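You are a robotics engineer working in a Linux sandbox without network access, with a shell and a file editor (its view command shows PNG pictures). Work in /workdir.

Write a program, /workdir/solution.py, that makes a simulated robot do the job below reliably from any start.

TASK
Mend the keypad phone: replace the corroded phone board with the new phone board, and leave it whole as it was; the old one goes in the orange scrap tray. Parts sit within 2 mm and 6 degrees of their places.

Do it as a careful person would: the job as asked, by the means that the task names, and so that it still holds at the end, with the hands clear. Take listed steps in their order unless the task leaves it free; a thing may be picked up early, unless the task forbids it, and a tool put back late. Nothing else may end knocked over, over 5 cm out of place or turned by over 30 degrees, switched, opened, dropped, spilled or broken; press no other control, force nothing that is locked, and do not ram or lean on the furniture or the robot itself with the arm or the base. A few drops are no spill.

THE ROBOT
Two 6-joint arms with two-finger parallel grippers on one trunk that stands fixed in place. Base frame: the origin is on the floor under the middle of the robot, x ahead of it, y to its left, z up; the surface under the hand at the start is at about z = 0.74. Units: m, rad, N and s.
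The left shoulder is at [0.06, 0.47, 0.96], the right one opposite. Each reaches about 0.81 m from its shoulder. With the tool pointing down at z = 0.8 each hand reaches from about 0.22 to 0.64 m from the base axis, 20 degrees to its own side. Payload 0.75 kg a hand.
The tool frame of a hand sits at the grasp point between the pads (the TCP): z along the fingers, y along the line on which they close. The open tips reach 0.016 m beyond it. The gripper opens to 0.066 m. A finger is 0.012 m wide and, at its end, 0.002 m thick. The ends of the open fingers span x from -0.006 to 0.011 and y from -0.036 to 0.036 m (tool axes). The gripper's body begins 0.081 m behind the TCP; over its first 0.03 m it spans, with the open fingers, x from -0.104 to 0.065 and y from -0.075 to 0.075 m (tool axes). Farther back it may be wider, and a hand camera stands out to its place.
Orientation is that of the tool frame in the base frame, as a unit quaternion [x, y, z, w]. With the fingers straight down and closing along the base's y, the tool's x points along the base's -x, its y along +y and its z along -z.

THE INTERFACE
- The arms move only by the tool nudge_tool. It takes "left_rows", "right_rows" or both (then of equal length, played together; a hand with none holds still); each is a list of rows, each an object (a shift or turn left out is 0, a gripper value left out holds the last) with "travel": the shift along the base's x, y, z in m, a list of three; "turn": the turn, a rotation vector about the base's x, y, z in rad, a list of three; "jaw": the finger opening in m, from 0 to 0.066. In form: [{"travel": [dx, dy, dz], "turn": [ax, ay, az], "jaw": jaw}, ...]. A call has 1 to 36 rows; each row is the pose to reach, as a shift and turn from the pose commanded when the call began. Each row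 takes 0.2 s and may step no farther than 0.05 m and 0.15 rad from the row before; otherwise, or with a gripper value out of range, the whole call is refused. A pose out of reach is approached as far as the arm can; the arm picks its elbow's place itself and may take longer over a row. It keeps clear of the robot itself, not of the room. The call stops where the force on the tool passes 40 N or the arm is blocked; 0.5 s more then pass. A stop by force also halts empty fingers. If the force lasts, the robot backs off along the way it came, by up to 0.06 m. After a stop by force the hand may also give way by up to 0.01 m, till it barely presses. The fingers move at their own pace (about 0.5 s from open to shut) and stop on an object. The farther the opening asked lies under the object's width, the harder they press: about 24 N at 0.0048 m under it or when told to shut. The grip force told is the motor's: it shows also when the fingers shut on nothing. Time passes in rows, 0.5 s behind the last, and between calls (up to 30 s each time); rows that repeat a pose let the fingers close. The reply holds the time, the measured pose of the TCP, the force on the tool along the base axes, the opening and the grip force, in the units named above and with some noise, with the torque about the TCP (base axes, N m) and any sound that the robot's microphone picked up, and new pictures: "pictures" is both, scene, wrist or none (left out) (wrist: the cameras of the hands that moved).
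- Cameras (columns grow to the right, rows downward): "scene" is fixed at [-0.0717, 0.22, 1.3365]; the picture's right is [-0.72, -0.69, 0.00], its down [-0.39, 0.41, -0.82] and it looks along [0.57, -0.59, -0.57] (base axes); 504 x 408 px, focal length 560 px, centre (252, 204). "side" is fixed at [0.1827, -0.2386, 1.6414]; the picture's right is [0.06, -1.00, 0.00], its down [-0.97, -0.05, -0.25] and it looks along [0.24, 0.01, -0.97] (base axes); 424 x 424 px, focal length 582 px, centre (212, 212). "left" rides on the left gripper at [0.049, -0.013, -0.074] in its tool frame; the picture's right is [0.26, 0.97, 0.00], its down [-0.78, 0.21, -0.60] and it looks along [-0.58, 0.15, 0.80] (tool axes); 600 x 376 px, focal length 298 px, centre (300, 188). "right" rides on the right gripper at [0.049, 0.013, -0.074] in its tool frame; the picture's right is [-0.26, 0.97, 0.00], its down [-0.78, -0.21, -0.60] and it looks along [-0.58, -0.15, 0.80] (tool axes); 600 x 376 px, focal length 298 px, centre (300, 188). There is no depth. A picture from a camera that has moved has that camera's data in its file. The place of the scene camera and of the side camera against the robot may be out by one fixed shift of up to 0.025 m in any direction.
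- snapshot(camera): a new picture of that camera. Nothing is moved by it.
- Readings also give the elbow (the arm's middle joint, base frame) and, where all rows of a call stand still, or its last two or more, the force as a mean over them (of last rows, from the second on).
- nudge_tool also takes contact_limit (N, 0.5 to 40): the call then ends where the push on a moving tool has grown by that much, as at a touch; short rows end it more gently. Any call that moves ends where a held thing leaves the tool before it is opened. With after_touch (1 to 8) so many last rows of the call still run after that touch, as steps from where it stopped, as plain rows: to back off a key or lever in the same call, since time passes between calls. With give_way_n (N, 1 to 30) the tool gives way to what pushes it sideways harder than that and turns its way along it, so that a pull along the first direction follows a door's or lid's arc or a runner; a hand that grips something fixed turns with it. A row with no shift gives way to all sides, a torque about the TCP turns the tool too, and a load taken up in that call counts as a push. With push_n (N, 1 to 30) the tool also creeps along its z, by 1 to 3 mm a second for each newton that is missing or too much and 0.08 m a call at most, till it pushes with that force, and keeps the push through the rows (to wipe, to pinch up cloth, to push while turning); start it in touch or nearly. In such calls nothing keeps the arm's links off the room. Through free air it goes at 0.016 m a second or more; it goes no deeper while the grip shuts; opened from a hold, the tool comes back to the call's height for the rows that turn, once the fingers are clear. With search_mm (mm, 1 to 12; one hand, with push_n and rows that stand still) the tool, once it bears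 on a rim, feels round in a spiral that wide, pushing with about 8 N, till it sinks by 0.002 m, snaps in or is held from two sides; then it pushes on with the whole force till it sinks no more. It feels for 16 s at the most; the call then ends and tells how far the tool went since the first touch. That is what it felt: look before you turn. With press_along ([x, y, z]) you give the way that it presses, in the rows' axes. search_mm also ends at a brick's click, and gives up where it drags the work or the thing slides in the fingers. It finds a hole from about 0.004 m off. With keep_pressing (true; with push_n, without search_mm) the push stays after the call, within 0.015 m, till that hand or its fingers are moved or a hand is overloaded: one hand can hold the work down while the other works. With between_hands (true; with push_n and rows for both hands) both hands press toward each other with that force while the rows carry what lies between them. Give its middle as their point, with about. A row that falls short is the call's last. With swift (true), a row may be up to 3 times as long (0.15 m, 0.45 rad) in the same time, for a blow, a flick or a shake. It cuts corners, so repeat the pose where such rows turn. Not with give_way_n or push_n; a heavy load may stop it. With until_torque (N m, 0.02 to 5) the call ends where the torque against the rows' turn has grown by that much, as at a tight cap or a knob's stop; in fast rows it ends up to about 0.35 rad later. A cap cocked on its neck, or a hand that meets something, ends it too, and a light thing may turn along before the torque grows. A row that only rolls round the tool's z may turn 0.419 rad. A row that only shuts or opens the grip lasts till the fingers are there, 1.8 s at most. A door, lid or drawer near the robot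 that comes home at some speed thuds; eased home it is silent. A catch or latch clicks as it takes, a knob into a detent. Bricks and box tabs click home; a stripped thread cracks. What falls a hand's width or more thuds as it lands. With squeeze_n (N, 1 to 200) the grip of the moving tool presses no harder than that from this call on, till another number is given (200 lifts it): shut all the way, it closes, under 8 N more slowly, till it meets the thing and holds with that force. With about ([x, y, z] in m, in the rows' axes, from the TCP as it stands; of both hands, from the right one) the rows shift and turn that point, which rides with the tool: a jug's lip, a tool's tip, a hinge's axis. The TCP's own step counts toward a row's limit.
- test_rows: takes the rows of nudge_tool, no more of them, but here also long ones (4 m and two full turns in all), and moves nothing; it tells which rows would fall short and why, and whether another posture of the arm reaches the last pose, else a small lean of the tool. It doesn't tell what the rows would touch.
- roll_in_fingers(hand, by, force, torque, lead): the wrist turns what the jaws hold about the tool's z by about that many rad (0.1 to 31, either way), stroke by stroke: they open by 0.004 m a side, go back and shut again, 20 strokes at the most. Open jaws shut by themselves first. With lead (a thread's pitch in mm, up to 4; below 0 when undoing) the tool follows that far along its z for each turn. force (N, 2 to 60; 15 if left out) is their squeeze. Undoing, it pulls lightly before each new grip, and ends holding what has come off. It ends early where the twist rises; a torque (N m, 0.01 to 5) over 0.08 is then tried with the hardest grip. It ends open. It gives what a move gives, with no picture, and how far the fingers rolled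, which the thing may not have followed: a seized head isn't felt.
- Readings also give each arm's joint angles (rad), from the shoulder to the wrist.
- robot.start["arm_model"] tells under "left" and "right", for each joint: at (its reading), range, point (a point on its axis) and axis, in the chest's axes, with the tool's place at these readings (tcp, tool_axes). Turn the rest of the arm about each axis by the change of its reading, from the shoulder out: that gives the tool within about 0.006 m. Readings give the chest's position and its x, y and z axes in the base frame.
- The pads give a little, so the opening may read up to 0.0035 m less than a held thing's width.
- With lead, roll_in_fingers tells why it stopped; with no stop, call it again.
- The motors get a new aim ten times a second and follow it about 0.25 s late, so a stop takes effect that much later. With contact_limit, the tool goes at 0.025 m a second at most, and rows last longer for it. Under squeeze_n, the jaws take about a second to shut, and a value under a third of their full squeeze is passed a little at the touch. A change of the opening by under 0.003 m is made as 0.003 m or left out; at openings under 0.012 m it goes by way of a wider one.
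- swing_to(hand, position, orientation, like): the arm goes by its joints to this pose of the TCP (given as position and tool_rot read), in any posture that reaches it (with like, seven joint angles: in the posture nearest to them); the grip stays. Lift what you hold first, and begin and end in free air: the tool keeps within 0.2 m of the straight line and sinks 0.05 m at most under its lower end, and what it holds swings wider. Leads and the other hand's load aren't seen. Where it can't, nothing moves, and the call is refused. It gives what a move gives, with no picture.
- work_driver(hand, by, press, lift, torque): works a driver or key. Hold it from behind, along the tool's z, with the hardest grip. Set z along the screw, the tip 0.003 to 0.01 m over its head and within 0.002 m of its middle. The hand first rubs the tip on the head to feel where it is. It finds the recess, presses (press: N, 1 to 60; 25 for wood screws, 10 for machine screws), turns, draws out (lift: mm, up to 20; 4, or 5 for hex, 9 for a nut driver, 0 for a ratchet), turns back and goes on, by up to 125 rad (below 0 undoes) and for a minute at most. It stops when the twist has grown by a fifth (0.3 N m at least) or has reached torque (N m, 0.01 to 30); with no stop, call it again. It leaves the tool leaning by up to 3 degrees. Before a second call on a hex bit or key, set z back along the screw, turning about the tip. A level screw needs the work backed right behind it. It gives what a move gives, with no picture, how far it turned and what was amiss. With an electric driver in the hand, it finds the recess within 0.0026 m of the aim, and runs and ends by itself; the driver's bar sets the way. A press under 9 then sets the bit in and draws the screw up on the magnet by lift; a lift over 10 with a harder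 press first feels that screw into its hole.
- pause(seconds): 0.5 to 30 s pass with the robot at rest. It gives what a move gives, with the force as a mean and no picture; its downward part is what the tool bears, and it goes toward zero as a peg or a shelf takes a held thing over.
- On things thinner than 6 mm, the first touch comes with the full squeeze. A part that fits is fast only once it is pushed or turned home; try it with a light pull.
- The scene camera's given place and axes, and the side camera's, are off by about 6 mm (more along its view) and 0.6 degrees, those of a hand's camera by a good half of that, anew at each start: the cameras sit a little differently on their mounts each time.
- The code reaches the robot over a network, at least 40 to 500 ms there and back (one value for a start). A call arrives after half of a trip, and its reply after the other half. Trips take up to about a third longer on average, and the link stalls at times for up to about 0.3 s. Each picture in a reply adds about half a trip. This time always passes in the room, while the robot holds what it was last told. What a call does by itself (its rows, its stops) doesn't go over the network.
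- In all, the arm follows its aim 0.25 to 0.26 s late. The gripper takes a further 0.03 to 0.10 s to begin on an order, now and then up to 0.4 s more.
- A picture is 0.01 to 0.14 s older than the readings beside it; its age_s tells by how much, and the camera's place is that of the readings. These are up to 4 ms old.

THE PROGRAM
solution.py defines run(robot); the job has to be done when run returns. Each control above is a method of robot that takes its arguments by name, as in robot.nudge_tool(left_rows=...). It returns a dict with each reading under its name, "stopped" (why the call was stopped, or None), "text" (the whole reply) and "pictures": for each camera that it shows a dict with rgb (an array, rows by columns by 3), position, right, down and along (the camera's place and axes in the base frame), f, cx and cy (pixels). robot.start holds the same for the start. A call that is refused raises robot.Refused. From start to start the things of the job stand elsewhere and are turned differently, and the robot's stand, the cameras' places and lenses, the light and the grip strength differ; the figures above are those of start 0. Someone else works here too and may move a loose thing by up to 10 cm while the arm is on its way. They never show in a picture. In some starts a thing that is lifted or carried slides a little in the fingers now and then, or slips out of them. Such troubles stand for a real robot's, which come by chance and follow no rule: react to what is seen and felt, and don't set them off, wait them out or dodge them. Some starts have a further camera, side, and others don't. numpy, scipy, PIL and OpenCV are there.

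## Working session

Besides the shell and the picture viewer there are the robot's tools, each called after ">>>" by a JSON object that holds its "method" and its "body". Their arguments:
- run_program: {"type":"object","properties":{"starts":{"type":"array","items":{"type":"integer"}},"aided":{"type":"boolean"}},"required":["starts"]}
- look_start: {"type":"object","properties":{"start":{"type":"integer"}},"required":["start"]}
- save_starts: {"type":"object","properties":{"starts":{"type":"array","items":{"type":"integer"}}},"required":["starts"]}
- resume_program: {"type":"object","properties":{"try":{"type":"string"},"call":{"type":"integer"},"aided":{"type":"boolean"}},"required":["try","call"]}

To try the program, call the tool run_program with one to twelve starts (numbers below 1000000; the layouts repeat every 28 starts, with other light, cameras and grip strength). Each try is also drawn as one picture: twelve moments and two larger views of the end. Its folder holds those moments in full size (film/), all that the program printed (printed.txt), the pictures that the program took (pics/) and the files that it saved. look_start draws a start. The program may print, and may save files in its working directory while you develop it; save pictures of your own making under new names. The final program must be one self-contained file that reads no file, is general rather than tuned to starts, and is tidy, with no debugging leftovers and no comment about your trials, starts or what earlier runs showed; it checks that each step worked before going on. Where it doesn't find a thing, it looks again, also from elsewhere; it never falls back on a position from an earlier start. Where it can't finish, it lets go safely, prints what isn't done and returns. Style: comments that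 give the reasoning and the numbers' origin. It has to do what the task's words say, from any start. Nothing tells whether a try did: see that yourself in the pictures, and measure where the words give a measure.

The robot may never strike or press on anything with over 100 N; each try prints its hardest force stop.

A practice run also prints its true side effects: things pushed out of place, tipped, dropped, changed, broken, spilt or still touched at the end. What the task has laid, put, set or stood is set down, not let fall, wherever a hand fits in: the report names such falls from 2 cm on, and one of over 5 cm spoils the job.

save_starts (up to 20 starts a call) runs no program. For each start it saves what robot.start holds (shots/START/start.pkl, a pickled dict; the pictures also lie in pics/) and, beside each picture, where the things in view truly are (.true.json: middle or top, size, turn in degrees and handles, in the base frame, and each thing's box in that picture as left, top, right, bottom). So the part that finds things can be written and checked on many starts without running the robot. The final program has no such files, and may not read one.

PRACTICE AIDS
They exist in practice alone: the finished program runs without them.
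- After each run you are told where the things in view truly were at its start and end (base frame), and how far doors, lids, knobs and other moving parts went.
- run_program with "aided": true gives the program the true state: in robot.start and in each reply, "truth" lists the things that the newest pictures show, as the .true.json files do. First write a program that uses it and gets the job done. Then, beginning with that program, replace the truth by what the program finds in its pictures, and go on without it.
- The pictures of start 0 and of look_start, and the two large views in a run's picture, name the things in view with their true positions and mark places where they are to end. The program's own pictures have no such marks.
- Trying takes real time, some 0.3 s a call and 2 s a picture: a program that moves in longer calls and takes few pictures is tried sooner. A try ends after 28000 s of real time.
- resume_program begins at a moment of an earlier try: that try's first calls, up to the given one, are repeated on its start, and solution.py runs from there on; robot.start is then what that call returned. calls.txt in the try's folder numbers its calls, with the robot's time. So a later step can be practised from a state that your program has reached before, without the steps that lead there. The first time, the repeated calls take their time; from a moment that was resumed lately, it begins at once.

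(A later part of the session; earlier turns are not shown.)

```bash
cd /workdir; cat src/models.py src/bench.py
```

```text
# ---------------------------------------------------------------- the things
# All measures are in mm and come from fitting each model to a dozen wrist
# pictures from different sides. The parts are drawn where they sit in the
# phone: x from the middle of the back shell toward the earpiece, z from the table.

# The wrist camera in the hand frame; its true place is measured at each start.
HAND_CAM = pose((-0.04516, 0.01296, 0.0906), (2.0492, 1.5777, 0.5222))


def finger_edges(opening):
    """The end and the two slanting outlines of each finger, in the hand frame."""
    edges = []
    for side in (1, -1):
        y = side * opening / MM / 2
        far, up_far = np.array([4.75, y, 0]), np.array([3.43, side * 0.91, 10])
        near, up_near = np.array([-5.07, y + side * 2.07, 0]), np.array([-2.1, side * 4.1, 10])
        edges += [slanted((-3.75, y, 0), (3.75, y, 0), (0, -side, -1), DARK, 10),
                  slanted(far + 0.1 * up_far, far + 2 * up_far, (1, 0, -0.3), DARK, 20),
                  slanted(near + 0.1 * up_near, near + 2 * up_near, (-1, 0, -0.3), DARK, 20)]
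    return np.vstack(edges)


def finger_corners(opening, side):
    """Points whose hull covers one finger in the wrist picture."""
    y = opening / MM / 2
    corners = [(-4.75, y, 0), (4.75, y, 0), (-5.07, y + 2.1, 0), (4.75, y + 2.1, 0),
               (-16.6, y + 24.6, 55), (23.6, y + 5, 55), (-16.6, y + 3, 55),
               (23.6, y + 60, 55), (-16.6, y + 60, 62)]
    return np.array(corners) * (MM, side * MM, MM)


COVER_WINDOWS = [(7.41, 40.7, 16.25), (-51.32, -10.32, 18.43)]  # from x, to x, half width


def cover_edges():
    edges = [box(-59.46, 59.46, -25.82, 25.82, 45.75, RED, ONLY_FAR, corner=9)]
    for x0, x1, y in COVER_WINDOWS:
        edges.append(box(x0, x1, -y, y, 46.6, RED, ONLY_FAR, corner=1.5, hole=True))
    return np.vstack(edges)


def keypad_edges():
    """Call keys, ring key, key block, mat, the twelve keys and the two pin holes."""
    top = 46.6
    edges = [box(4.2, 6.25, 7.85, 13.85, top, GREEN, step=0.8, corner=0.5),
             box(4.2, 6.25, -13.85, -7.85, top, RED, step=0.8, corner=0.5),
             box(3.07, 13.1, -4.68, 4.68, top, LIGHT, corner=2.7, step=1),
             box(-23.1, 15.4, -17.25, 17.25, 46.1, DARK, 5.1, corner=3),
             box(-25.8, 25.8, -21.46, 21.46, 41.0, EITHER, ONLY_FAR, corner=4, step=2.5)]
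    for x in -1.37 - 5.72 * np.arange(4):
        for y in (-10.64, 0, 10.64):
            edges.append(box(x - 2.43, x + 2.43, y - 4.71, y + 4.71, top, LIGHT, corner=1.5, step=3))
    edges += [ring(22.5, y, 1.86, 41.0, EITHER) for y in (-18, 18)]
    return moved(np.vstack(edges), at_mm(-27))


def screen_edges():
    """White frame, black glass, and the orange strip that tells which end is which."""
    edges = [box(-21, 21, -19, 19, 44.4, LIGHT, ONLY_FAR, corner=1.5),
             box(-15.8, 19.33, -17.3, 17.3, 44.4, DARK, corner=1),
             box(-20.76, -16.6, -11.85, 11.85, 44.4, ORANGE, step=1, sides="NRL")]
    return moved(np.vstack(edges), at_mm(21.8))


def earpiece_edges():
    """Only the dark grille counts: the frame mirrors what is around it."""
    return moved(box(-2.38, 2.38, -5.92, 5.92, 44.6, DARK, corner=0.5, step=0.6), at_mm(49.9))


def board_edges(clean):
    """Outline, pin holes, the guides of the screen and, if clean, the key contacts."""
    top, metal = 39.0, tuple(-c for c in PURPLE)
    outline = box(-54.15, 55.8, -21.5, 21.5, top, PURPLE, 2, corner=5, step=2, sides="NRL")
    edges = [line((55.8, y), (55.8, y + 9), top, PURPLE, 2) for y in (-17, 8)]
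    for x in (4.8, 40.2):
        outline = outline[abs(outline[:, 0] / MM - x) > 4.5]
        edges += [line((x - 2.5 * side, 19.45 * side), (x + 2.5 * side, 19.45 * side), top, metal)
                  for side in (1, -1)]
    edges += [box(x, x + 2.2, -10.9, 10.9, 41, metal, 2, sides="NF") for x in (-1.65, 43.35)]
    edges += [ring(-4.5, y, 1.83, top, PURPLE, count=8, hole=True) for y in (-18, 18)]
    if clean:
        contacts = [(-49.05 + 7.65 * k, y) for k in range(4) for y in (-12.4, 0, 12.4)]
        contacts += [(x, y) for x in (-18.75, -12.3) for y in (-14.45, 14.45)] + [(-15.55, 0)]
        edges += [ring(x, y, 3.02, top, GOLD, count=8) for x, y in contacts]
    return np.vstack([outline, *edges])


def shell_edges():
    """The back shell with its three gold contacts, and the holder's jaws and plate."""
    edges = [box(-59, 59, -25.57, 25.57, 33.04, DARK, ONLY_FAR, corner=10, step=2, sides="RL"),
             box(-69.83, -60, -14.9, 14.9, 31.68, DARK, ONLY_FAR, corner=1, sides="NRL"),
             box(60, 69.83, -14.9, 14.9, 31.68, DARK, ONLY_FAR, corner=1, sides="FRL"),
             box(-83.25, 83.25, -47.29, 47.29, 11.74, EITHER, ONLY_FAR, corner=8, step=2, sides="RL")]
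    for y in (-43, 33):
        edges.append(box(-83.25, 83.25, y, y + 10, 11.74, EITHER, ONLY_FAR, 0, 1, sides="NF"))
    for y in (2.96, 7.44, 11.92):
        edges.append(box(-16.03, -11.89, y - 1.05, y + 1.05, 37.38, (0.5, 0.5, 0), 0, 0.5, 1))
    for quadrant in range(4):
        angle = (np.linspace(15, 75, 4) + 90 * quadrant) * DEG
        out = np.c_[np.cos(angle), np.sin(angle)]
        edges.append(edge_rows(np.sign(out) * (51.35, 17.83) + 7.73 * out, out, 32.87, DARK, ONLY_FAR))
    return np.vstack(edges)


def rest_edges(colour, half):
    """A strip of 30 wide with two rails whose tops are lighter than their sides."""
    edges = [box(1.15 - half, half - 1.15, -14.62, 14.62, 6.5, colour, 6.5, corner=4, step=step, sides=sides)
             for sides, step in (("RL", 5), ("NF", 1))]
    for y in (-11.84, 7.11):
        edges.append(box(3 - half, half - 3, y, y + 4.73, 12, LIGHT, corner=1, step=5, sides="RL"))
    return np.vstack(edges)


def tray_edges():
    return box(-75, 75, -37.5, 37.5, 21.5, ORANGE, 18.2, corner=9, step=1.5)


def block(x0, x1, y, z0, z1):
    return np.array([(x, side * y, z) for x in (x0, x1) for side in (1, -1) for z in (z0, z1)]) * MM


def patch(x0, x1, y, z):
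    """A grid of points on a level face, for sampling its colour."""
    return np.array([(x, w, z) for x in np.linspace(x0, x1, 20) for w in np.linspace(-y, y, 10)]) * MM


def colourless(rgb):
    """The green and the blue rest have the grey one's shape, but over twice this chroma."""
    return np.median(np.ptp(rgb, axis=1) / rgb.max(1).clip(1)) < 0.25


def orange(rgb):
    """Even with a board in it, over a third of the tray's floor shows."""
    return np.mean((rgb[:, 2] < 0.6 * rgb[:, 0]) & (rgb[:, 1] > 1.15 * rgb[:, 2])) > 0.25


def corroded(rgb):
    """Corrosion is pale green and brown; a sound board is purple, with more blue than green."""
    return np.mean(rgb[:, 1] > rgb[:, 2] + 3) > 0.15


def framed(rgb):
    """Half of the points lie on the earpiece's frame, which is 2 to 6 times as light as its grille."""
    dark, light = np.percentile(rgb.mean(1), (25, 62))
    return light > 1.75 * dark and colourless(rgb[rgb.mean(1) >= light])


def plain(rgb):
    """The backs of the parts are of one light grey."""
    low, high = np.percentile(rgb.mean(1), (5, 95))
    return colourless(rgb) and low > max(0.65 * high, 60)


class Thing:
    """Something to be seen. Its own frame lies at origin in the frame it is drawn in.

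    tint: points and a test of their colours, for things that share their shape.
    """

    def __init__(self, name, edges, extent, origin=(0, 0, 0), tint=None):
        self.name = name
        self.seat = at_mm(*origin)
        self.edges = moved(edges, inv(self.seat))
        self.corners = carry(inv(self.seat), block(*extent))
        self.bottom, self.top = self.corners[:, 2].min(), self.corners[:, 2].max()
        self.small = np.ptp(self.corners, axis=0).max() < 20 * MM
        self.tint = tint and (carry(inv(self.seat), tint[0]), tint[1])
        self.pose = None
        self.least_share = 0.66  # right fits agree in 0.8 to 1 of their points, wrong ones in under 0.6
        self.load = {}  # the parts that lie on it, lowest first, and where


class Part(Thing):
    """A part of the phone. Its own frame lies at grip, where the finger ends take it.

    holds: the usual grip, then others for where a fall has left no room for it. Each is
    a shift along x and y (mm), the jaws' turn (degrees) and what they meet (mm).
    squeeze: how hard the jaws hold (N).
    guides: how far above its seat the part meets its pins, tabs or rim (mm).
    proud: how high its highest corner may read over its seat (mm). Seated parts
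    read up to 1 mm, the cover 1.9; caught on a guide they read 0.6 more at least.
    slack: how much lower the finger ends may reach before they land on something (mm).
    facing: the hand's turn against the part. With half a turn, the 0.104 m of
    the gripper's body point to the robot, clear of the leaflet behind the work.
    """

    def __init__(self, name, edges, extent, grip, holds, squeeze, guides=0, proud=0, slack=0, facing=0, tint=None):
        super().__init__(name, edges, extent, grip, tint)
        self.guides, self.proud, self.slack = np.array([guides, proud, slack]) * MM
        self.holds, self.squeeze, self.facing = holds, squeeze, facing
        self.windows = []
        self.tumbled = []  # the same part as it looks when it lies on another face
        self.use_hold(0)

    def use_hold(self, number):
        self.hold_number = number
        x, y, turn, width = self.holds[number % len(self.holds)]
        self.hold, self.width = at_mm(x, y, yaw=turn * DEG), width * MM


def blank(name, length, width, height, bevel=0.0):
    """A part that lies with a blank face up. Each side of the face gets 20 points, so all four have to show."""
    x, y = length / 2 - bevel, width / 2 - bevel
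    edges = [box(-x, x, -y, y, height, EITHER, corner=0.2 * min(x, y), step=(2 * half - 0.4 * min(x, y)) / 20, sides=sides)
             for half, sides in ((y, "NF"), (x, "RL"))]
    holds = [(0, 0, 0, width)] + [(0, side * (width / 2 - 8), 90, length) for side in (0, 1, -1)]
    part = Part(name, np.vstack(edges), (-length / 2, length / 2, width / 2, 0, height), (0, 0, 2.8), holds, 10,
                tint=(patch(-0.7 * x, 0.7 * x, 0.7 * y, height), plain))
    part.least_share = 0.8
    return part


def make_parts():
    """The old board, the new board, the screen, the earpiece, the keypad and the cover."""
    boards = [Part(name, board_edges(clean), (-54.3, 55.7, 21.5, 36, 41), grip=(-4.5, 0, 36.5),
                   holds=[(x, 0, 0, 43) for x in (0, -25, 30)], squeeze=24, guides=4.5, proud=1.7, slack=2,
                   facing=math.pi, tint=(patch(6, 38, 14, 39), lambda rgb, clean=clean: corroded(rgb) != clean))
              for name, clean in (("old board", False), ("new board", True))]
    screen = Part("screen", screen_edges(), (0.8, 42.8, 19, 39, 44.4), grip=(21.8, 0, 40.6),
                  holds=[(0, 0, 0, 38)] + [(0, y, 90, 42) for y in (0, 11, -11)],
                  squeeze=15, guides=1.5, proud=1.2, slack=2.1, facing=math.pi, tint=(patch(2, 4.3, 10, 44.4), orange))
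    screen.least_share = 0.6  # the lamp's glare on the glass hides up to a quarter of the points
    screen.tumbled = [blank("overturned screen", 42, 38, 5.4)]
    frame = box(46.9, 52.9, -6.6, 6.6, 44.6, LIGHT, corner=0, step=0.19)[:, PLACE]
    earpiece = Part("earpiece", earpiece_edges(), (45.9, 53.9, 8, 39, 44.6), grip=(50.7, 0, 41.8),
                    holds=[(0, 0, 0, 16), (-0.8, 0, 90, 8)], squeeze=10, guides=2, proud=1.2, slack=1.6,
                    facing=math.pi, tint=(np.r_[frame, patch(48.5, 51.3, 5, 44.6)], framed))
    earpiece.least_share = 0.85  # the grille's long sides alone make 0.75 of its points, and any dark stripe has those
    earpiece.tumbled = [blank("overturned earpiece", 8, 16, 5.6), blank("tipped earpiece", 5.6, 16, 8, 0.4)]
    keypad = Part("keypad", keypad_edges(), (-52.8, -1.2, 21.5, 39, 46.6), grip=(-29, 0, 42.9),
                  holds=[(0, 0, 0, 34.8)] + [(-1.85, y, 90, 38.5) for y in (0, 9, -9)],
                  squeeze=15, guides=3, proud=1.4, slack=1.6)
    keypad.tumbled = [blank("overturned keypad", 51.6, 43, 7.6)]
    cover = Part("front cover", cover_edges(), (-59.5, 59.5, 25.9, 34.2, 46.6), grip=(0, 0, 39.5),
                 holds=[(x, 0, 0, 51.8) for x in (0, -25, 25)], squeeze=24, guides=3, proud=2.3, slack=4)
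    cover.windows = [carry(inv(cover.seat), block(*window, 44.6, 46.6)) for window in COVER_WINDOWS]
    return *boards, screen, earpiece, keypad, cover


# ---------------------------------------------------------------- seeing
TABLE = 0.74


def uncovered(edges, eye, blocks):
    """The model points that none of these upright blocks hides from the eye."""
    sight = eye - edges[:, PLACE]
    keep = np.ones(len(edges), bool)
    for corners in blocks:
        low, high = corners.min(0), corners.max(0)
        for z in (low[2], high[2]):
            rise = (z - edges[:, 2]).clip(0)[:, None]
            crossing = edges[:, :2] + sight[:, :2] * rise / sight[:, 2:]
            inside = np.all((crossing > low[:2] - 0.5 * MM) & (crossing < high[:2] + 0.5 * MM), 1)
            keep &= ~(inside & (edges[:, 2] < high[2] - 0.1 * MM))
    return edges[keep]


class Eyes:
    """Measures the things with the wrist camera.

    The readings are off by some mm and degrees, but steadily so around any one
    posture. So each thing is measured anew, against the hand, before it is used.
    """

    def __init__(self, robot):
        self.robot, self.arm = robot, Arm(robot)
        self.hand_cam = HAND_CAM
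        self.gain = None
        self.view = None
        self.held, self.hand_part = None, None

    def camera(self):
        return self.arm.hand() @ self.hand_cam

    def look(self):
        """A new picture, with the fingers and their load masked and the table's grey made 140."""
        self.view = view = View(self.robot.snapshot(camera="right")["pictures"]["right"])
        for side in (1, -1):
            corners = finger_corners(self.arm.width(), side)
            view.hidden |= view.outline(carry(inv(self.hand_cam), corners))
        if self.gain is None:
            self.gain = 140 / np.median(view.rgb[view.hidden == 0], axis=0)
        view.rgb *= self.gain
        if self.held:
            self.check_hold()

    def measure_mount(self):
        """Fit the outlines of the fingers, which tell the camera's place on the hand."""
        bare = copy.copy(self.view)
        bare.hidden = np.zeros_like(bare.hidden)
        return bare.fit(finger_edges(self.arm.width()), inv(HAND_CAM), spread(3, 3.5, 0.25, 0.25),
                        reaches=(25, 16, 10, 6, 3, 2, 2))

    def accepts(self, thing, fit, span):
        """A wide search meets more chance likenesses, so it asks for more."""
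        if fit.hits < 25 or fit.share < max(thing.least_share, 0.76 * (span > 0.05)):
            return False
        if span > 0.05 and isinstance(thing, Part) and fit.hits < 0.45 * len(thing.edges):
            return False
        if not thing.tint or span < (0.025 if isinstance(thing, Part) else 0.01):
            return True
        points, test = thing.tint
        pixels = self.view.project(carry(fit.pose, points))
        pixels = pixels[self.view.shows(pixels)]
        return test(self.view.sample(pixels[None])[0]) if len(pixels) > 40 else not isinstance(thing, Part)

    def match(self, thing, edges, guess, doubt, span=0.0, turn=0.0):
        """The best fit of a model near a guess, or within span and turn of it, if any."""
        view, cam_guess = self.view, inv(self.camera()) @ guess
        if thing.small:
            # It does not show its tilt, and its size gives its height only to about 5 mm.
            height = 20 * MM if doubt[2] > 5 * MM else 0.05 * MM
            doubt = np.r_[doubt[:2], height, 0.1 * DEG, 0.1 * DEG, doubt[5]]
        fits = [view.fit(edges, cam_guess, doubt, reaches=(6, 4, 3, 2, 2))]
        if span:
            pixel = np.linalg.norm(cam_guess[:3, 3]) / view.f
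            starts = view.search(edges, cam_guess, span, turn, max(1.5 * pixel, span / 130), 4 + 4 * thing.small)
            fits += [view.fit(edges, start, doubt) for start in starts]
        fits = [fit for fit in fits if self.accepts(thing, fit, span)]
        return max(fits, key=lambda fit: fit.hits * fit.share, default=None)

    def edges_of(self, thing, without=()):
        """What shows of a thing and of the parts on it; those named in without only hide."""
        eye = (inv(thing.pose) @ self.camera())[:3, 3]
        layers = [(thing, np.eye(4)), *thing.load.items()]
        blocks = [carry(spot, layer.corners) for layer, spot in layers]
        return np.vstack([uncovered(moved(layer.edges, spot), eye, blocks[k + 1:])
                          for k, (layer, spot) in enumerate(layers) if layer not in without])

    def measure(self, thing, doubt, span=0.0, turn=0.0, without=()):
        """Update a thing's pose from the newest picture; tells whether it was seen."""
        fit = self.match(thing, self.edges_of(thing, without), thing.pose, doubt, span, turn)
        if fit:
            thing.pose = self.camera() @ fit.pose
        return fit is not None

    def level_by(self, thing):
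        """What stands level shows how the hand truly leans."""
        seen = inv(self.camera()) @ thing.pose
        self.arm.correct(np.cross(thing.pose[:3, 2], (0, 0, 1)))
        thing.pose = self.camera() @ seen

    def grips(self, part):
        """The pads give by about 0.8 mm; on anything else the jaws stop farther off."""
        return -2.5 * MM < self.arm.width() - part.width < 1.2 * MM

    def check_hold(self):
        """Measure how the held part lies in the fingers, and mask it in the view."""
        part, view = self.held, self.view
        if not self.grips(part):
            raise Mishap(f"the {part.name} is not between the fingers")
        guess = self.arm.hand() @ self.hand_part
        fit = self.match(part, part.edges, guess, spread(1, 0.5, 1, 1))
        if not fit or fit.share < 0.8:
            # It may have slid. Glare costs points too, so another pose has to be clearly better.
            other = self.match(part, part.edges, guess, spread(3, 3, 6, 3), 15 * MM, 6 * DEG)
            if other and (not fit or other.hits > 1.12 * fit.hits):
                fit = other
        if not fit:
            raise Mishap(f"the {part.name} is not seen in the fingers")
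        self.hand_part = self.hand_cam @ fit.pose
        part.pose = self.arm.hand() @ self.hand_part
        mask = view.outline(carry(fit.pose, part.corners), margin=2)
        for window in part.windows:
            upper, lower = (view.outline(carry(fit.pose, window[k::2]), 0) for k in (0, 1))
            mask &= 1 - cv2.erode(upper & lower, np.ones((5, 5)))
        view.hidden |= mask
```

```bash
cd /workdir; sed -n 1,380p src/job.py
```

```text
# ---------------------------------------------------------------- the job
# Heights over the table for crossing it. The phone, the tallest thing, stands
# 46.6 mm high, and the arm strays up to 4 mm from a path.
CARRY, EMPTY, SEEK, SURVEY = 54 * MM, 70 * MM, 130 * MM, 190 * MM
LOOSE, ROUGH, FINE = spread(3, 6, 8, 3), spread(3, 3, 1.5, 2), spread(2, 1, 0.3, 2)
# From these places of the hand the wrist camera sees the whole of the bench.
OUTLOOKS = ((0.37, -0.15), (0.37, -0.33), (0.37, -0.1), (0.37, -0.42), (0.41, -0.24), (0.33, -0.2), (0.41, -0.02))
# From these shifts of the hand (mm) it sees what lies within 0.12 m.
AROUND = ((0, 0), (-40, 70), (-40, -70), (-100, 0), (60, 0), (-100, 90), (-100, -90), (50, 90), (50, -90))
# A fallen part may lie on the table, on a rest or the holder's plate, or on the board in the phone.
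LEVELS = (0, 12 * MM, 39 * MM)
# A descent that meets something ends at this force (N); friction shows up to 5.
GUARD = 12


def upright(a):
    """The level pose with the same origin and yaw."""
    return pose(a[:3, 3], (0, 0, yaw_of(a)))


class Job(Eyes):
    def __init__(self, robot):
        super().__init__(robot)
        self.old, self.new, self.screen, self.earpiece, self.keypad, self.cover = make_parts()
        self.on_board = (self.screen, self.earpiece, self.keypad)
        self.phone = Thing("phone", shell_edges(), (-84, 84, 48, 0, 37))
        self.phone.load = {part: part.seat for part in (self.old, *self.on_board, self.cover)}
        self.green = Thing("green rest", rest_edges(GREEN, 100), (-100, 100, 15, 0, 12))
        self.grey = Thing("grey rest", rest_edges(DARK, 100), (-100, 100, 15, 0, 12), tint=(patch(-95, 95, 11, 10), colourless))
        self.blue = Thing("blue rest", rest_edges(BLUE, 62), (-62, 62, 15, 0, 12))
        self.tray = Thing("scrap tray", tray_edges(), (-75, 75, 37.5, 0, 22), tint=(patch(-68, 68, 33, 4), orange))
        self.table = TABLE
        self.leaflet = math.inf
        self.removed, self.fitted = [], []
        self.inspected, self.snapped = None, False
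        self.stray = None  # a part that has fallen or was moved, until it is put down again
        self.overview = None  # the hand's reading and its picture from before the earpiece was last taken

    # ---- getting about

    def room(self, hand):
        """How far the gripper's body and its load stay from the leaflet, which leans back by 23 degrees."""
        points = carry(hand, block(-62, 108, 75, 97, 97))
        if self.held:
            points = np.r_[points, carry(hand @ self.hand_part, self.held.corners)]
        return np.min(self.leaflet + 0.42 * (points[:, 2] - self.table) - points[:, 0])

    def lowest(self, hand):
        """The height of the lowest corner of the held part, with the hand at this pose."""
        return carry(hand @ self.hand_part, self.held.corners)[:, 2].min()

    def travel(self, goal, height=EMPTY, jaw=None):
        """Go up, then across to over the goal, so that nothing is swept aside."""
        arm = self.arm
        goal = arm.within_reach(raised(goal, self.table + height - goal[2, 3]))
        if self.held:
            goal = raised(goal, self.table + CARRY - self.lowest(goal))
        goal = arm.within_reach(shifted(goal, (min(self.room(goal), 0), 0, 0)))
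        roll = arm.solve(goal)[ROLL]
        rise = goal[2, 3] - arm.hand()[2, 3]
        if self.held:
            rise = max(rise, self.table + CARRY - self.lowest(arm.hand()))
        if rise > 3 * MM:
            arm.move(arm.within_reach(raised(arm.hand(), rise)), pace=0.01)
        if abs(roll - arm.aim[ROLL]) > 1.5:
            # The gripper's body sweeps a circle of 0.13 m, so roll well short of the leaflet.
            arm.move(shifted(arm.hand(), (min(self.leaflet - 0.14 - arm.hand()[0, 3], 0), 0, 0.01)))
            arm.roll_to(np.clip(roll, -2.9, 2.9))
        if rise < -20 * MM:
            arm.move(arm.within_reach(raised(goal, 20 * MM)))
        arm.move(goal, jaw=jaw)

    def clear_left_arm(self):
        shift = np.array([0.28, 0.22, 1.0]) - self.robot.start["left_position"]
        rows = [{"travel": (shift * k / 10).tolist()} for k in range(1, 11)]
        self.robot.nudge_tool(left_rows=rows, pictures="none")

    def look_from(self, x, y):
        self.arm.move(self.arm.within_reach(pose((x, y, TABLE + SURVEY))), jaw=OPEN)
        self.look()

    def scan_for(self, thing, height=0.0):
        """Search the newest picture, from high over the table, for a thing that lies along x."""
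        thing.pose = pose((0.46, self.arm.hand()[1, 3], self.table + height))
        return self.measure(thing, spread(3, 6, 2, 2), 0.16, 25 * DEG)

    def calibrate(self):
        """Measure the camera's place on the hand, and the hand's true attitude.

        If the hand is turned about z against its reading, the phone seems to
        shift across the way that the hand goes between two pictures.
        """
        mounts, last = [], None
        for place in OUTLOOKS:
            self.look_from(*place)
            mounts.append(self.measure_mount())
            self.hand_cam = inv(max(mounts, key=lambda fit: fit.hits).pose)
            if not self.scan_for(self.phone):
                continue
            self.level_by_phone()
            now = np.array([complex(*a[:2, 3]) for a in (self.arm.hand(), self.phone.pose)])
            if last is not None:
                went, seemed = now - last
                ratio = went / (went - seemed)
                if abs(went) > 0.08 and abs(abs(ratio) - 1) < 0.04:
                    self.arm.correct((0, 0, np.angle(ratio)))
                    return
            last = now
        raise Mishap("the phone is not found")

    def survey(self):
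        missing = {self.phone: 0, self.new: 12 * MM - self.new.bottom, self.grey: 0, self.green: 0, self.tray: 0}
        for place in (None, *OUTLOOKS[2:]):
            if place:
                self.look_from(*place)
            for thing, height in list(missing.items()):
                if self.scan_for(thing, height):
                    thing.pose = upright(thing.pose)
                    del missing[thing]
            if not missing:
                # The leaflet's foot stands 0.102 to 0.125 m behind the middle of the phone.
                self.leaflet = self.phone.pose[0, 3] + 0.102
                self.blue.pose = self.new.pose @ at_mm(4.5, 0, self.new.bottom / MM - 12)
                return
        raise Mishap("not found: " + ", ".join(thing.name for thing in missing))

    def level_by_phone(self):
        self.level_by(self.phone)
        self.table = self.phone.pose[2, 3]

    def spot(self, thing, doubt, span, turn):
        """Measure a thing. What lies on it may have been moved; in the phone it mostly has not."""
        if thing is self.phone and thing.load and self.measure(thing, doubt, span, turn):
            return True
        return self.measure(thing, doubt, span, turn, without=thing.load)

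    def visit(self, thing, stand):
        """Bring the hand to the place that stand gives in a thing's frame, and measure the thing.

        Gives the thing or, if it has tumbled, the form in which it lies.
        """
        form = self.seek(thing) if thing is self.stray else thing
        for _ in range(5):
            expected = form.pose
            self.travel(upright(expected) @ stand(form))
            self.look()
            if not self.spot(form, LOOSE if thing is self.stray else ROUGH, 15 * MM, 8 * DEG):
                form = self.seek(thing)
            elif np.linalg.norm(gap(expected, form.pose)[:2]) < 15 * MM:
                return form
        raise Mishap(f"the {thing.name} is not seen from near by")

    def seek(self, thing):
        """Look around for a thing that was moved or has fallen; gives the form in which it lies."""
        last, begin = upright(thing.pose), upright(self.arm.hand())
        rounds = [([thing], 30 * DEG, AROUND)]
        if isinstance(thing, Part):
            self.stray = thing
            rounds = [([thing], 30 * DEG, AROUND[:3]), ([thing, *thing.tumbled * (not thing.small)], math.pi, AROUND)]
        if thing.small and (form := self.seek_by_change(thing)):
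            return form
        for forms, turn, shifts in rounds:
            for shift in shifts:
                self.travel(begin @ at_mm(*shift), SEEK, jaw=None if self.held else OPEN)
                self.look()
                for form in forms:
                    for level in LEVELS if isinstance(form, Part) else (0,):
                        form.pose = raised(last, self.table + level - form.bottom - last[2, 3])
                        if self.spot(form, LOOSE if isinstance(form, Part) else spread(3, 6, 2, 3), 0.12, turn):
                            return form
        thing.pose = last
        raise Mishap(f"the {thing.name} is not found")

    def overlook(self):
        """Take a picture of the bench around the phone, each time from the same place."""
        arm = self.arm
        self.travel(upright(self.phone.pose) @ at_mm(40, -20, yaw=math.pi), SURVEY, jaw=OPEN)
        if self.overview:
            arm.settle(shifted(arm.hand(), gap(arm.read(), self.overview[0])), xy=1.5 * MM, tries=5)
        self.look()
        return arm.read(), self.view

    def seek_by_change(self, part):
        """Tumbled, the earpiece looks like a dozen other small blocks; but it is where the bench has changed."""
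        view, camera = self.overlook()[1], self.camera()
        for sight in view.changes_since(self.overview[1]):
            sight = camera[:3, :3] @ sight
            places = [pose(camera[:3, 3] + sight * (self.table + level + 3 * MM - camera[2, 3]) / sight[2])
                      for level in LEVELS]
            self.travel(places[1] @ at_mm(10, yaw=math.pi), EMPTY + 10 * MM)
            self.look()
            for forms in ([part], part.tumbled):
                fits = [(fit.share, form, fit.pose) for form in forms for place in places
                        if (fit := self.match(form, form.edges, place, LOOSE, 25 * MM, math.pi / 2))]
                if fits:
                    _, form, seen = max(fits, key=lambda entry: entry[0])
                    form.pose = self.camera() @ seen
                    return form
        return None

    # ---- taking and setting down

    def facing(self, part):
        """The hand's pose in a part's frame for gripping it.

        That is upright and the usual way round if it can be. Else the hand may
        pitch, which keeps the pads flat and lowers a corner of each finger.
        """
        facings = [part.hold @ at_mm(z=6 * abs(pitch) * DEG, yaw=yaw) @ pose(turn=(0, pitch * DEG, 0))
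                   for pitch in (0, 10, -10, 20, -20, 30, -30) for yaw in (part.facing, part.facing + math.pi)]
        for facing in sorted(facings, key=lambda facing: -min((part.pose @ facing)[2, 2], math.cos(15 * DEG))):
            goal = part.pose @ facing
            if self.arm.solve(raised(goal, 20 * MM)) is not None and self.room(goal) > 0:
                return facing
        part.use_hold(part.hold_number + 1)
        raise Mishap(f"the {part.name} lies where the hand cannot take it")

    def locate(self, part):
        """Bring the empty hand over a part, wherever it is now, and see that it lies face up."""
        phone = self.phone
        if part.small and part is not self.stray:
            self.overview = self.overlook()
        if part in phone.load:
            part.pose = phone.pose @ phone.load[part]
            self.visit(phone, lambda _: phone.load[part] @ self.facing(part))
            self.level_by_phone()
            part.pose = phone.pose @ phone.load[part]
            if self.measure(part, FINE, 3 * MM, 5 * DEG):
                return
            del phone.load[part]
        for _ in range(5):
            form = self.visit(part, self.facing)
            if form is part:
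                return
            x, y = carry(inv(phone.pose), form.pose[:3, 3])[:2] / MM
            if not (-170 < x < -135 and -80 < y < -20 and abs(form.pose[:3, 0] @ phone.pose[:3, 0]) < 0.2):
                self.pick(form, self.facing(form))
                self.lay_open(form)
            part.pose = form.pose
            part.pose = self.turn_over(form)
        raise Mishap(f"the {part.name} cannot be turned face up")

    def sight(self, part, span=0.0, doubt=FINE):
        """Look at a part under the fingers; in the phone, the phone gives its height."""
        self.look()
        if part in self.phone.load:
            spot = inv(self.phone.pose) @ part.pose
            self.measure(self.phone, FINE)
            part.pose = self.phone.pose @ spot
        if not self.measure(part, doubt, span, 5 * DEG):
            raise Mishap(f"the {part.name} is not seen under the fingers")

    def feel_under(self, part):
        """A small part has its height felt: the open fingers sink past it, to what it lies on."""
        arm = self.arm
        arm.settle(shifted(arm.hand(), np.r_[-arm.arc()[:2] * (part.bottom - 4 * MM), 0]), xy=1 * MM, tries=3)
        arm.sink(3 * MM)
        self.lower(2.2, 18 * MM)
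        floor = carry(arm.hand(), block(-6, 6, arm.width() / MM / 2, 0, 0))[:, 2].min()
        if self.stray:
            floor -= 1.5 * MM  # a finger may have met a rim, so the grip goes as low as it can
        arm.move(raised(arm.hand(), 5 * MM), pace=0.003)
        part.pose = raised(part.pose, floor - part.bottom - part.pose[2, 3])
        self.sight(part, 6 * MM)

    def close_on(self, part, facing):
        arm = self.arm
        for _ in range(5):
            arm.settle(part.pose @ facing, xy=0.6 * MM, z=0.35 * MM)
            arm.relax()
            self.sight(part)
            if np.all(abs(gap(arm.hand(), part.pose @ facing)[:3]) < (1.2 * MM, 0.7 * MM, 0.5 * MM)):
                break
        arm.jaws(0, squeeze_n=part.squeeze)
        if not self.grips(part):
            raise Blocked(f"the fingers did not close on the {part.name}")
        self.held, self.hand_part = part, inv(arm.hand()) @ part.pose

    def grip(self, part, facing):
        """Come down on a part that the hand is over, and close the fingers on it."""
        arm, hover = self.arm, part.top + 4 * MM
        arm.move(part.pose @ facing @ pose((0, 0, hover + 2 * MM)), jaw=part.width + 9 * MM, pace=0.01, contact_limit=GUARD)
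        self.sight(part, 3 * MM, LOOSE if self.stray else FINE)
        arm.settle(part.pose @ facing @ pose((0, 0, hover)), xy=1 * MM)
        if part.small and part not in self.phone.load:
            self.feel_under(part)
        arm.move(part.pose @ facing @ at_mm(z=1.5), pace=0.003)
        self.close_on(part, facing)

    def pick(self, part, facing, squarely=False):
        """Grip a part and lift it off its guides. If the fingers find no room, the next try is with another hold."""
        arm = self.arm
        try:
            self.grip(part, facing)
        except Blocked:
            if part not in self.phone.load:
                part.use_hold(part.hold_number + 1)
            raise
        for _ in range(3 * squarely):
            # Met by one finger first, a part rocks on its rails; let go, it lies flat again.
            lying = part.pose
            self.look()
            if abs(turn_of(inv(lying) @ part.pose)[0]) < 1.3 * DEG:
                break
            part.pose, self.held = lying, None
            arm.jaws(part.width + 6 * MM)
            self.sight(part, 3 * MM)
            self.close_on(part, facing)
        self.draw_out(part)
        start = arm.hand()
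        for height in (4 * MM, 8 * MM):
            arm.move(raised(start, height), pace=0.002)
        for host in (self.phone, self.green, self.grey, self.blue):
            host.load.pop(part, None)

    def draw_out(self, part):
        """The shell stands free over the holder's plate, so a fallen part may lie partly under it."""
        x, y, z = carry(inv(self.phone.pose) @ part.pose, part.corners).T / MM
        if z.max() < 26 and x.min() < 70 and x.max() > -70 and abs(y).min() < 30:
            way = self.phone.pose[:3, 1] * np.sign(y.mean()) * (32 - abs(y).min()) * MM
            self.arm.move(raised(shifted(self.arm.hand(), way), 2 * MM), pace=0.004)

    def lower(self, force, most):
        """Sink on until something bears the hand; in free air the arm shows up to 1.6 N."""
        for _ in range(round(most / (1.5 * MM))):
            if self.arm.bearing() > force:
                return
            self.arm.deepen(1.5 * MM)
        raise Mishap("the hand meets nothing where it should")

    def let_go(self):
        """Open and rise. Opened by 7 mm in the tray, the fingers' sloping backs would wedge in it."""
        part, self.held = self.held, None
        part.pose = self.arm.hand() @ self.hand_part
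        self.arm.relax()
        self.arm.jaws(part.width + (3.5 if part is self.old else 9) * MM)
        part.use_hold(0)
        self.arm.move(raised(self.arm.hand(), part.top + 8 * MM), pace=0.003)

    def bringing(self, place):
        """The hand's pose that brings its load to a place, leaning by 8 degrees at most."""
        goal = place @ inv(self.hand_part)
        lean = np.cross(goal[:3, 2], (0, 0, 1))
        goal = shifted(goal, np.r_[0, 0, 0, lean * (1 - 8 * DEG / max(np.linalg.norm(lean), 8 * DEG))])
        return shifted(goal, (min(self.room(goal), 0), 0, 0))

    def set_down(self, place):
        """Carry the held part to a place, and lower it by feel."""
        arm = self.arm
        goal = arm.within_reach(raised(self.bringing(place), 10 * MM))
        goal = raised(goal, place[2, 3] + self.held.bottom - self.lowest(goal))
        self.travel(goal)
        arm.move(shifted(goal, arm.arc() * 9 * MM), pace=0.01, contact_limit=GUARD)
        arm.settle(shifted(goal, arm.arc() * 4 * MM), xy=1 * MM, turn=1 * DEG, along=arm.arc())
        arm.sink(3 * MM)
        self.lower(2.2, 30 * MM)
        self.let_go()

    def bare_place(self, part):
        """A place on the table near the phone, with room for the fingers around it."""
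        def clearance(place):
            things = (self.phone, self.green, self.grey, self.tray, self.new)
            return min(np.linalg.norm((abs(carry(inv(t.pose), place[:3, 3])) - abs(t.corners).max(0))[:2].clip(0))
                       for t in things)
        places = [upright(self.phone.pose) @ at_mm(x, y, -part.bottom / MM)
                  for x in (-110, -135, -160) for y in (-40, -65, 40, 65, -90, 90)]
        return max(places, key=lambda place: min(clearance(place), 24 * MM))

    def open_place(self, part):
        """A place on the bare strip along the table's front, whose edge is 0.2 m from the phone's middle."""
        return upright(self.phone.pose) @ at_mm(-150, -65, -part.bottom / MM, yaw=-90 * DEG)

    def lay_open(self, form):
        """Set the held part down there, the way round that keeps the hand's camera on the left."""
        self.set_down(self.open_place(form) @ at_mm(yaw=math.pi * (self.hand_part[0, 0] < -0.5)))

    def turn_over(self, form):
        """Tip a part that lies in the open place to the left; gives about where it then lies.
```

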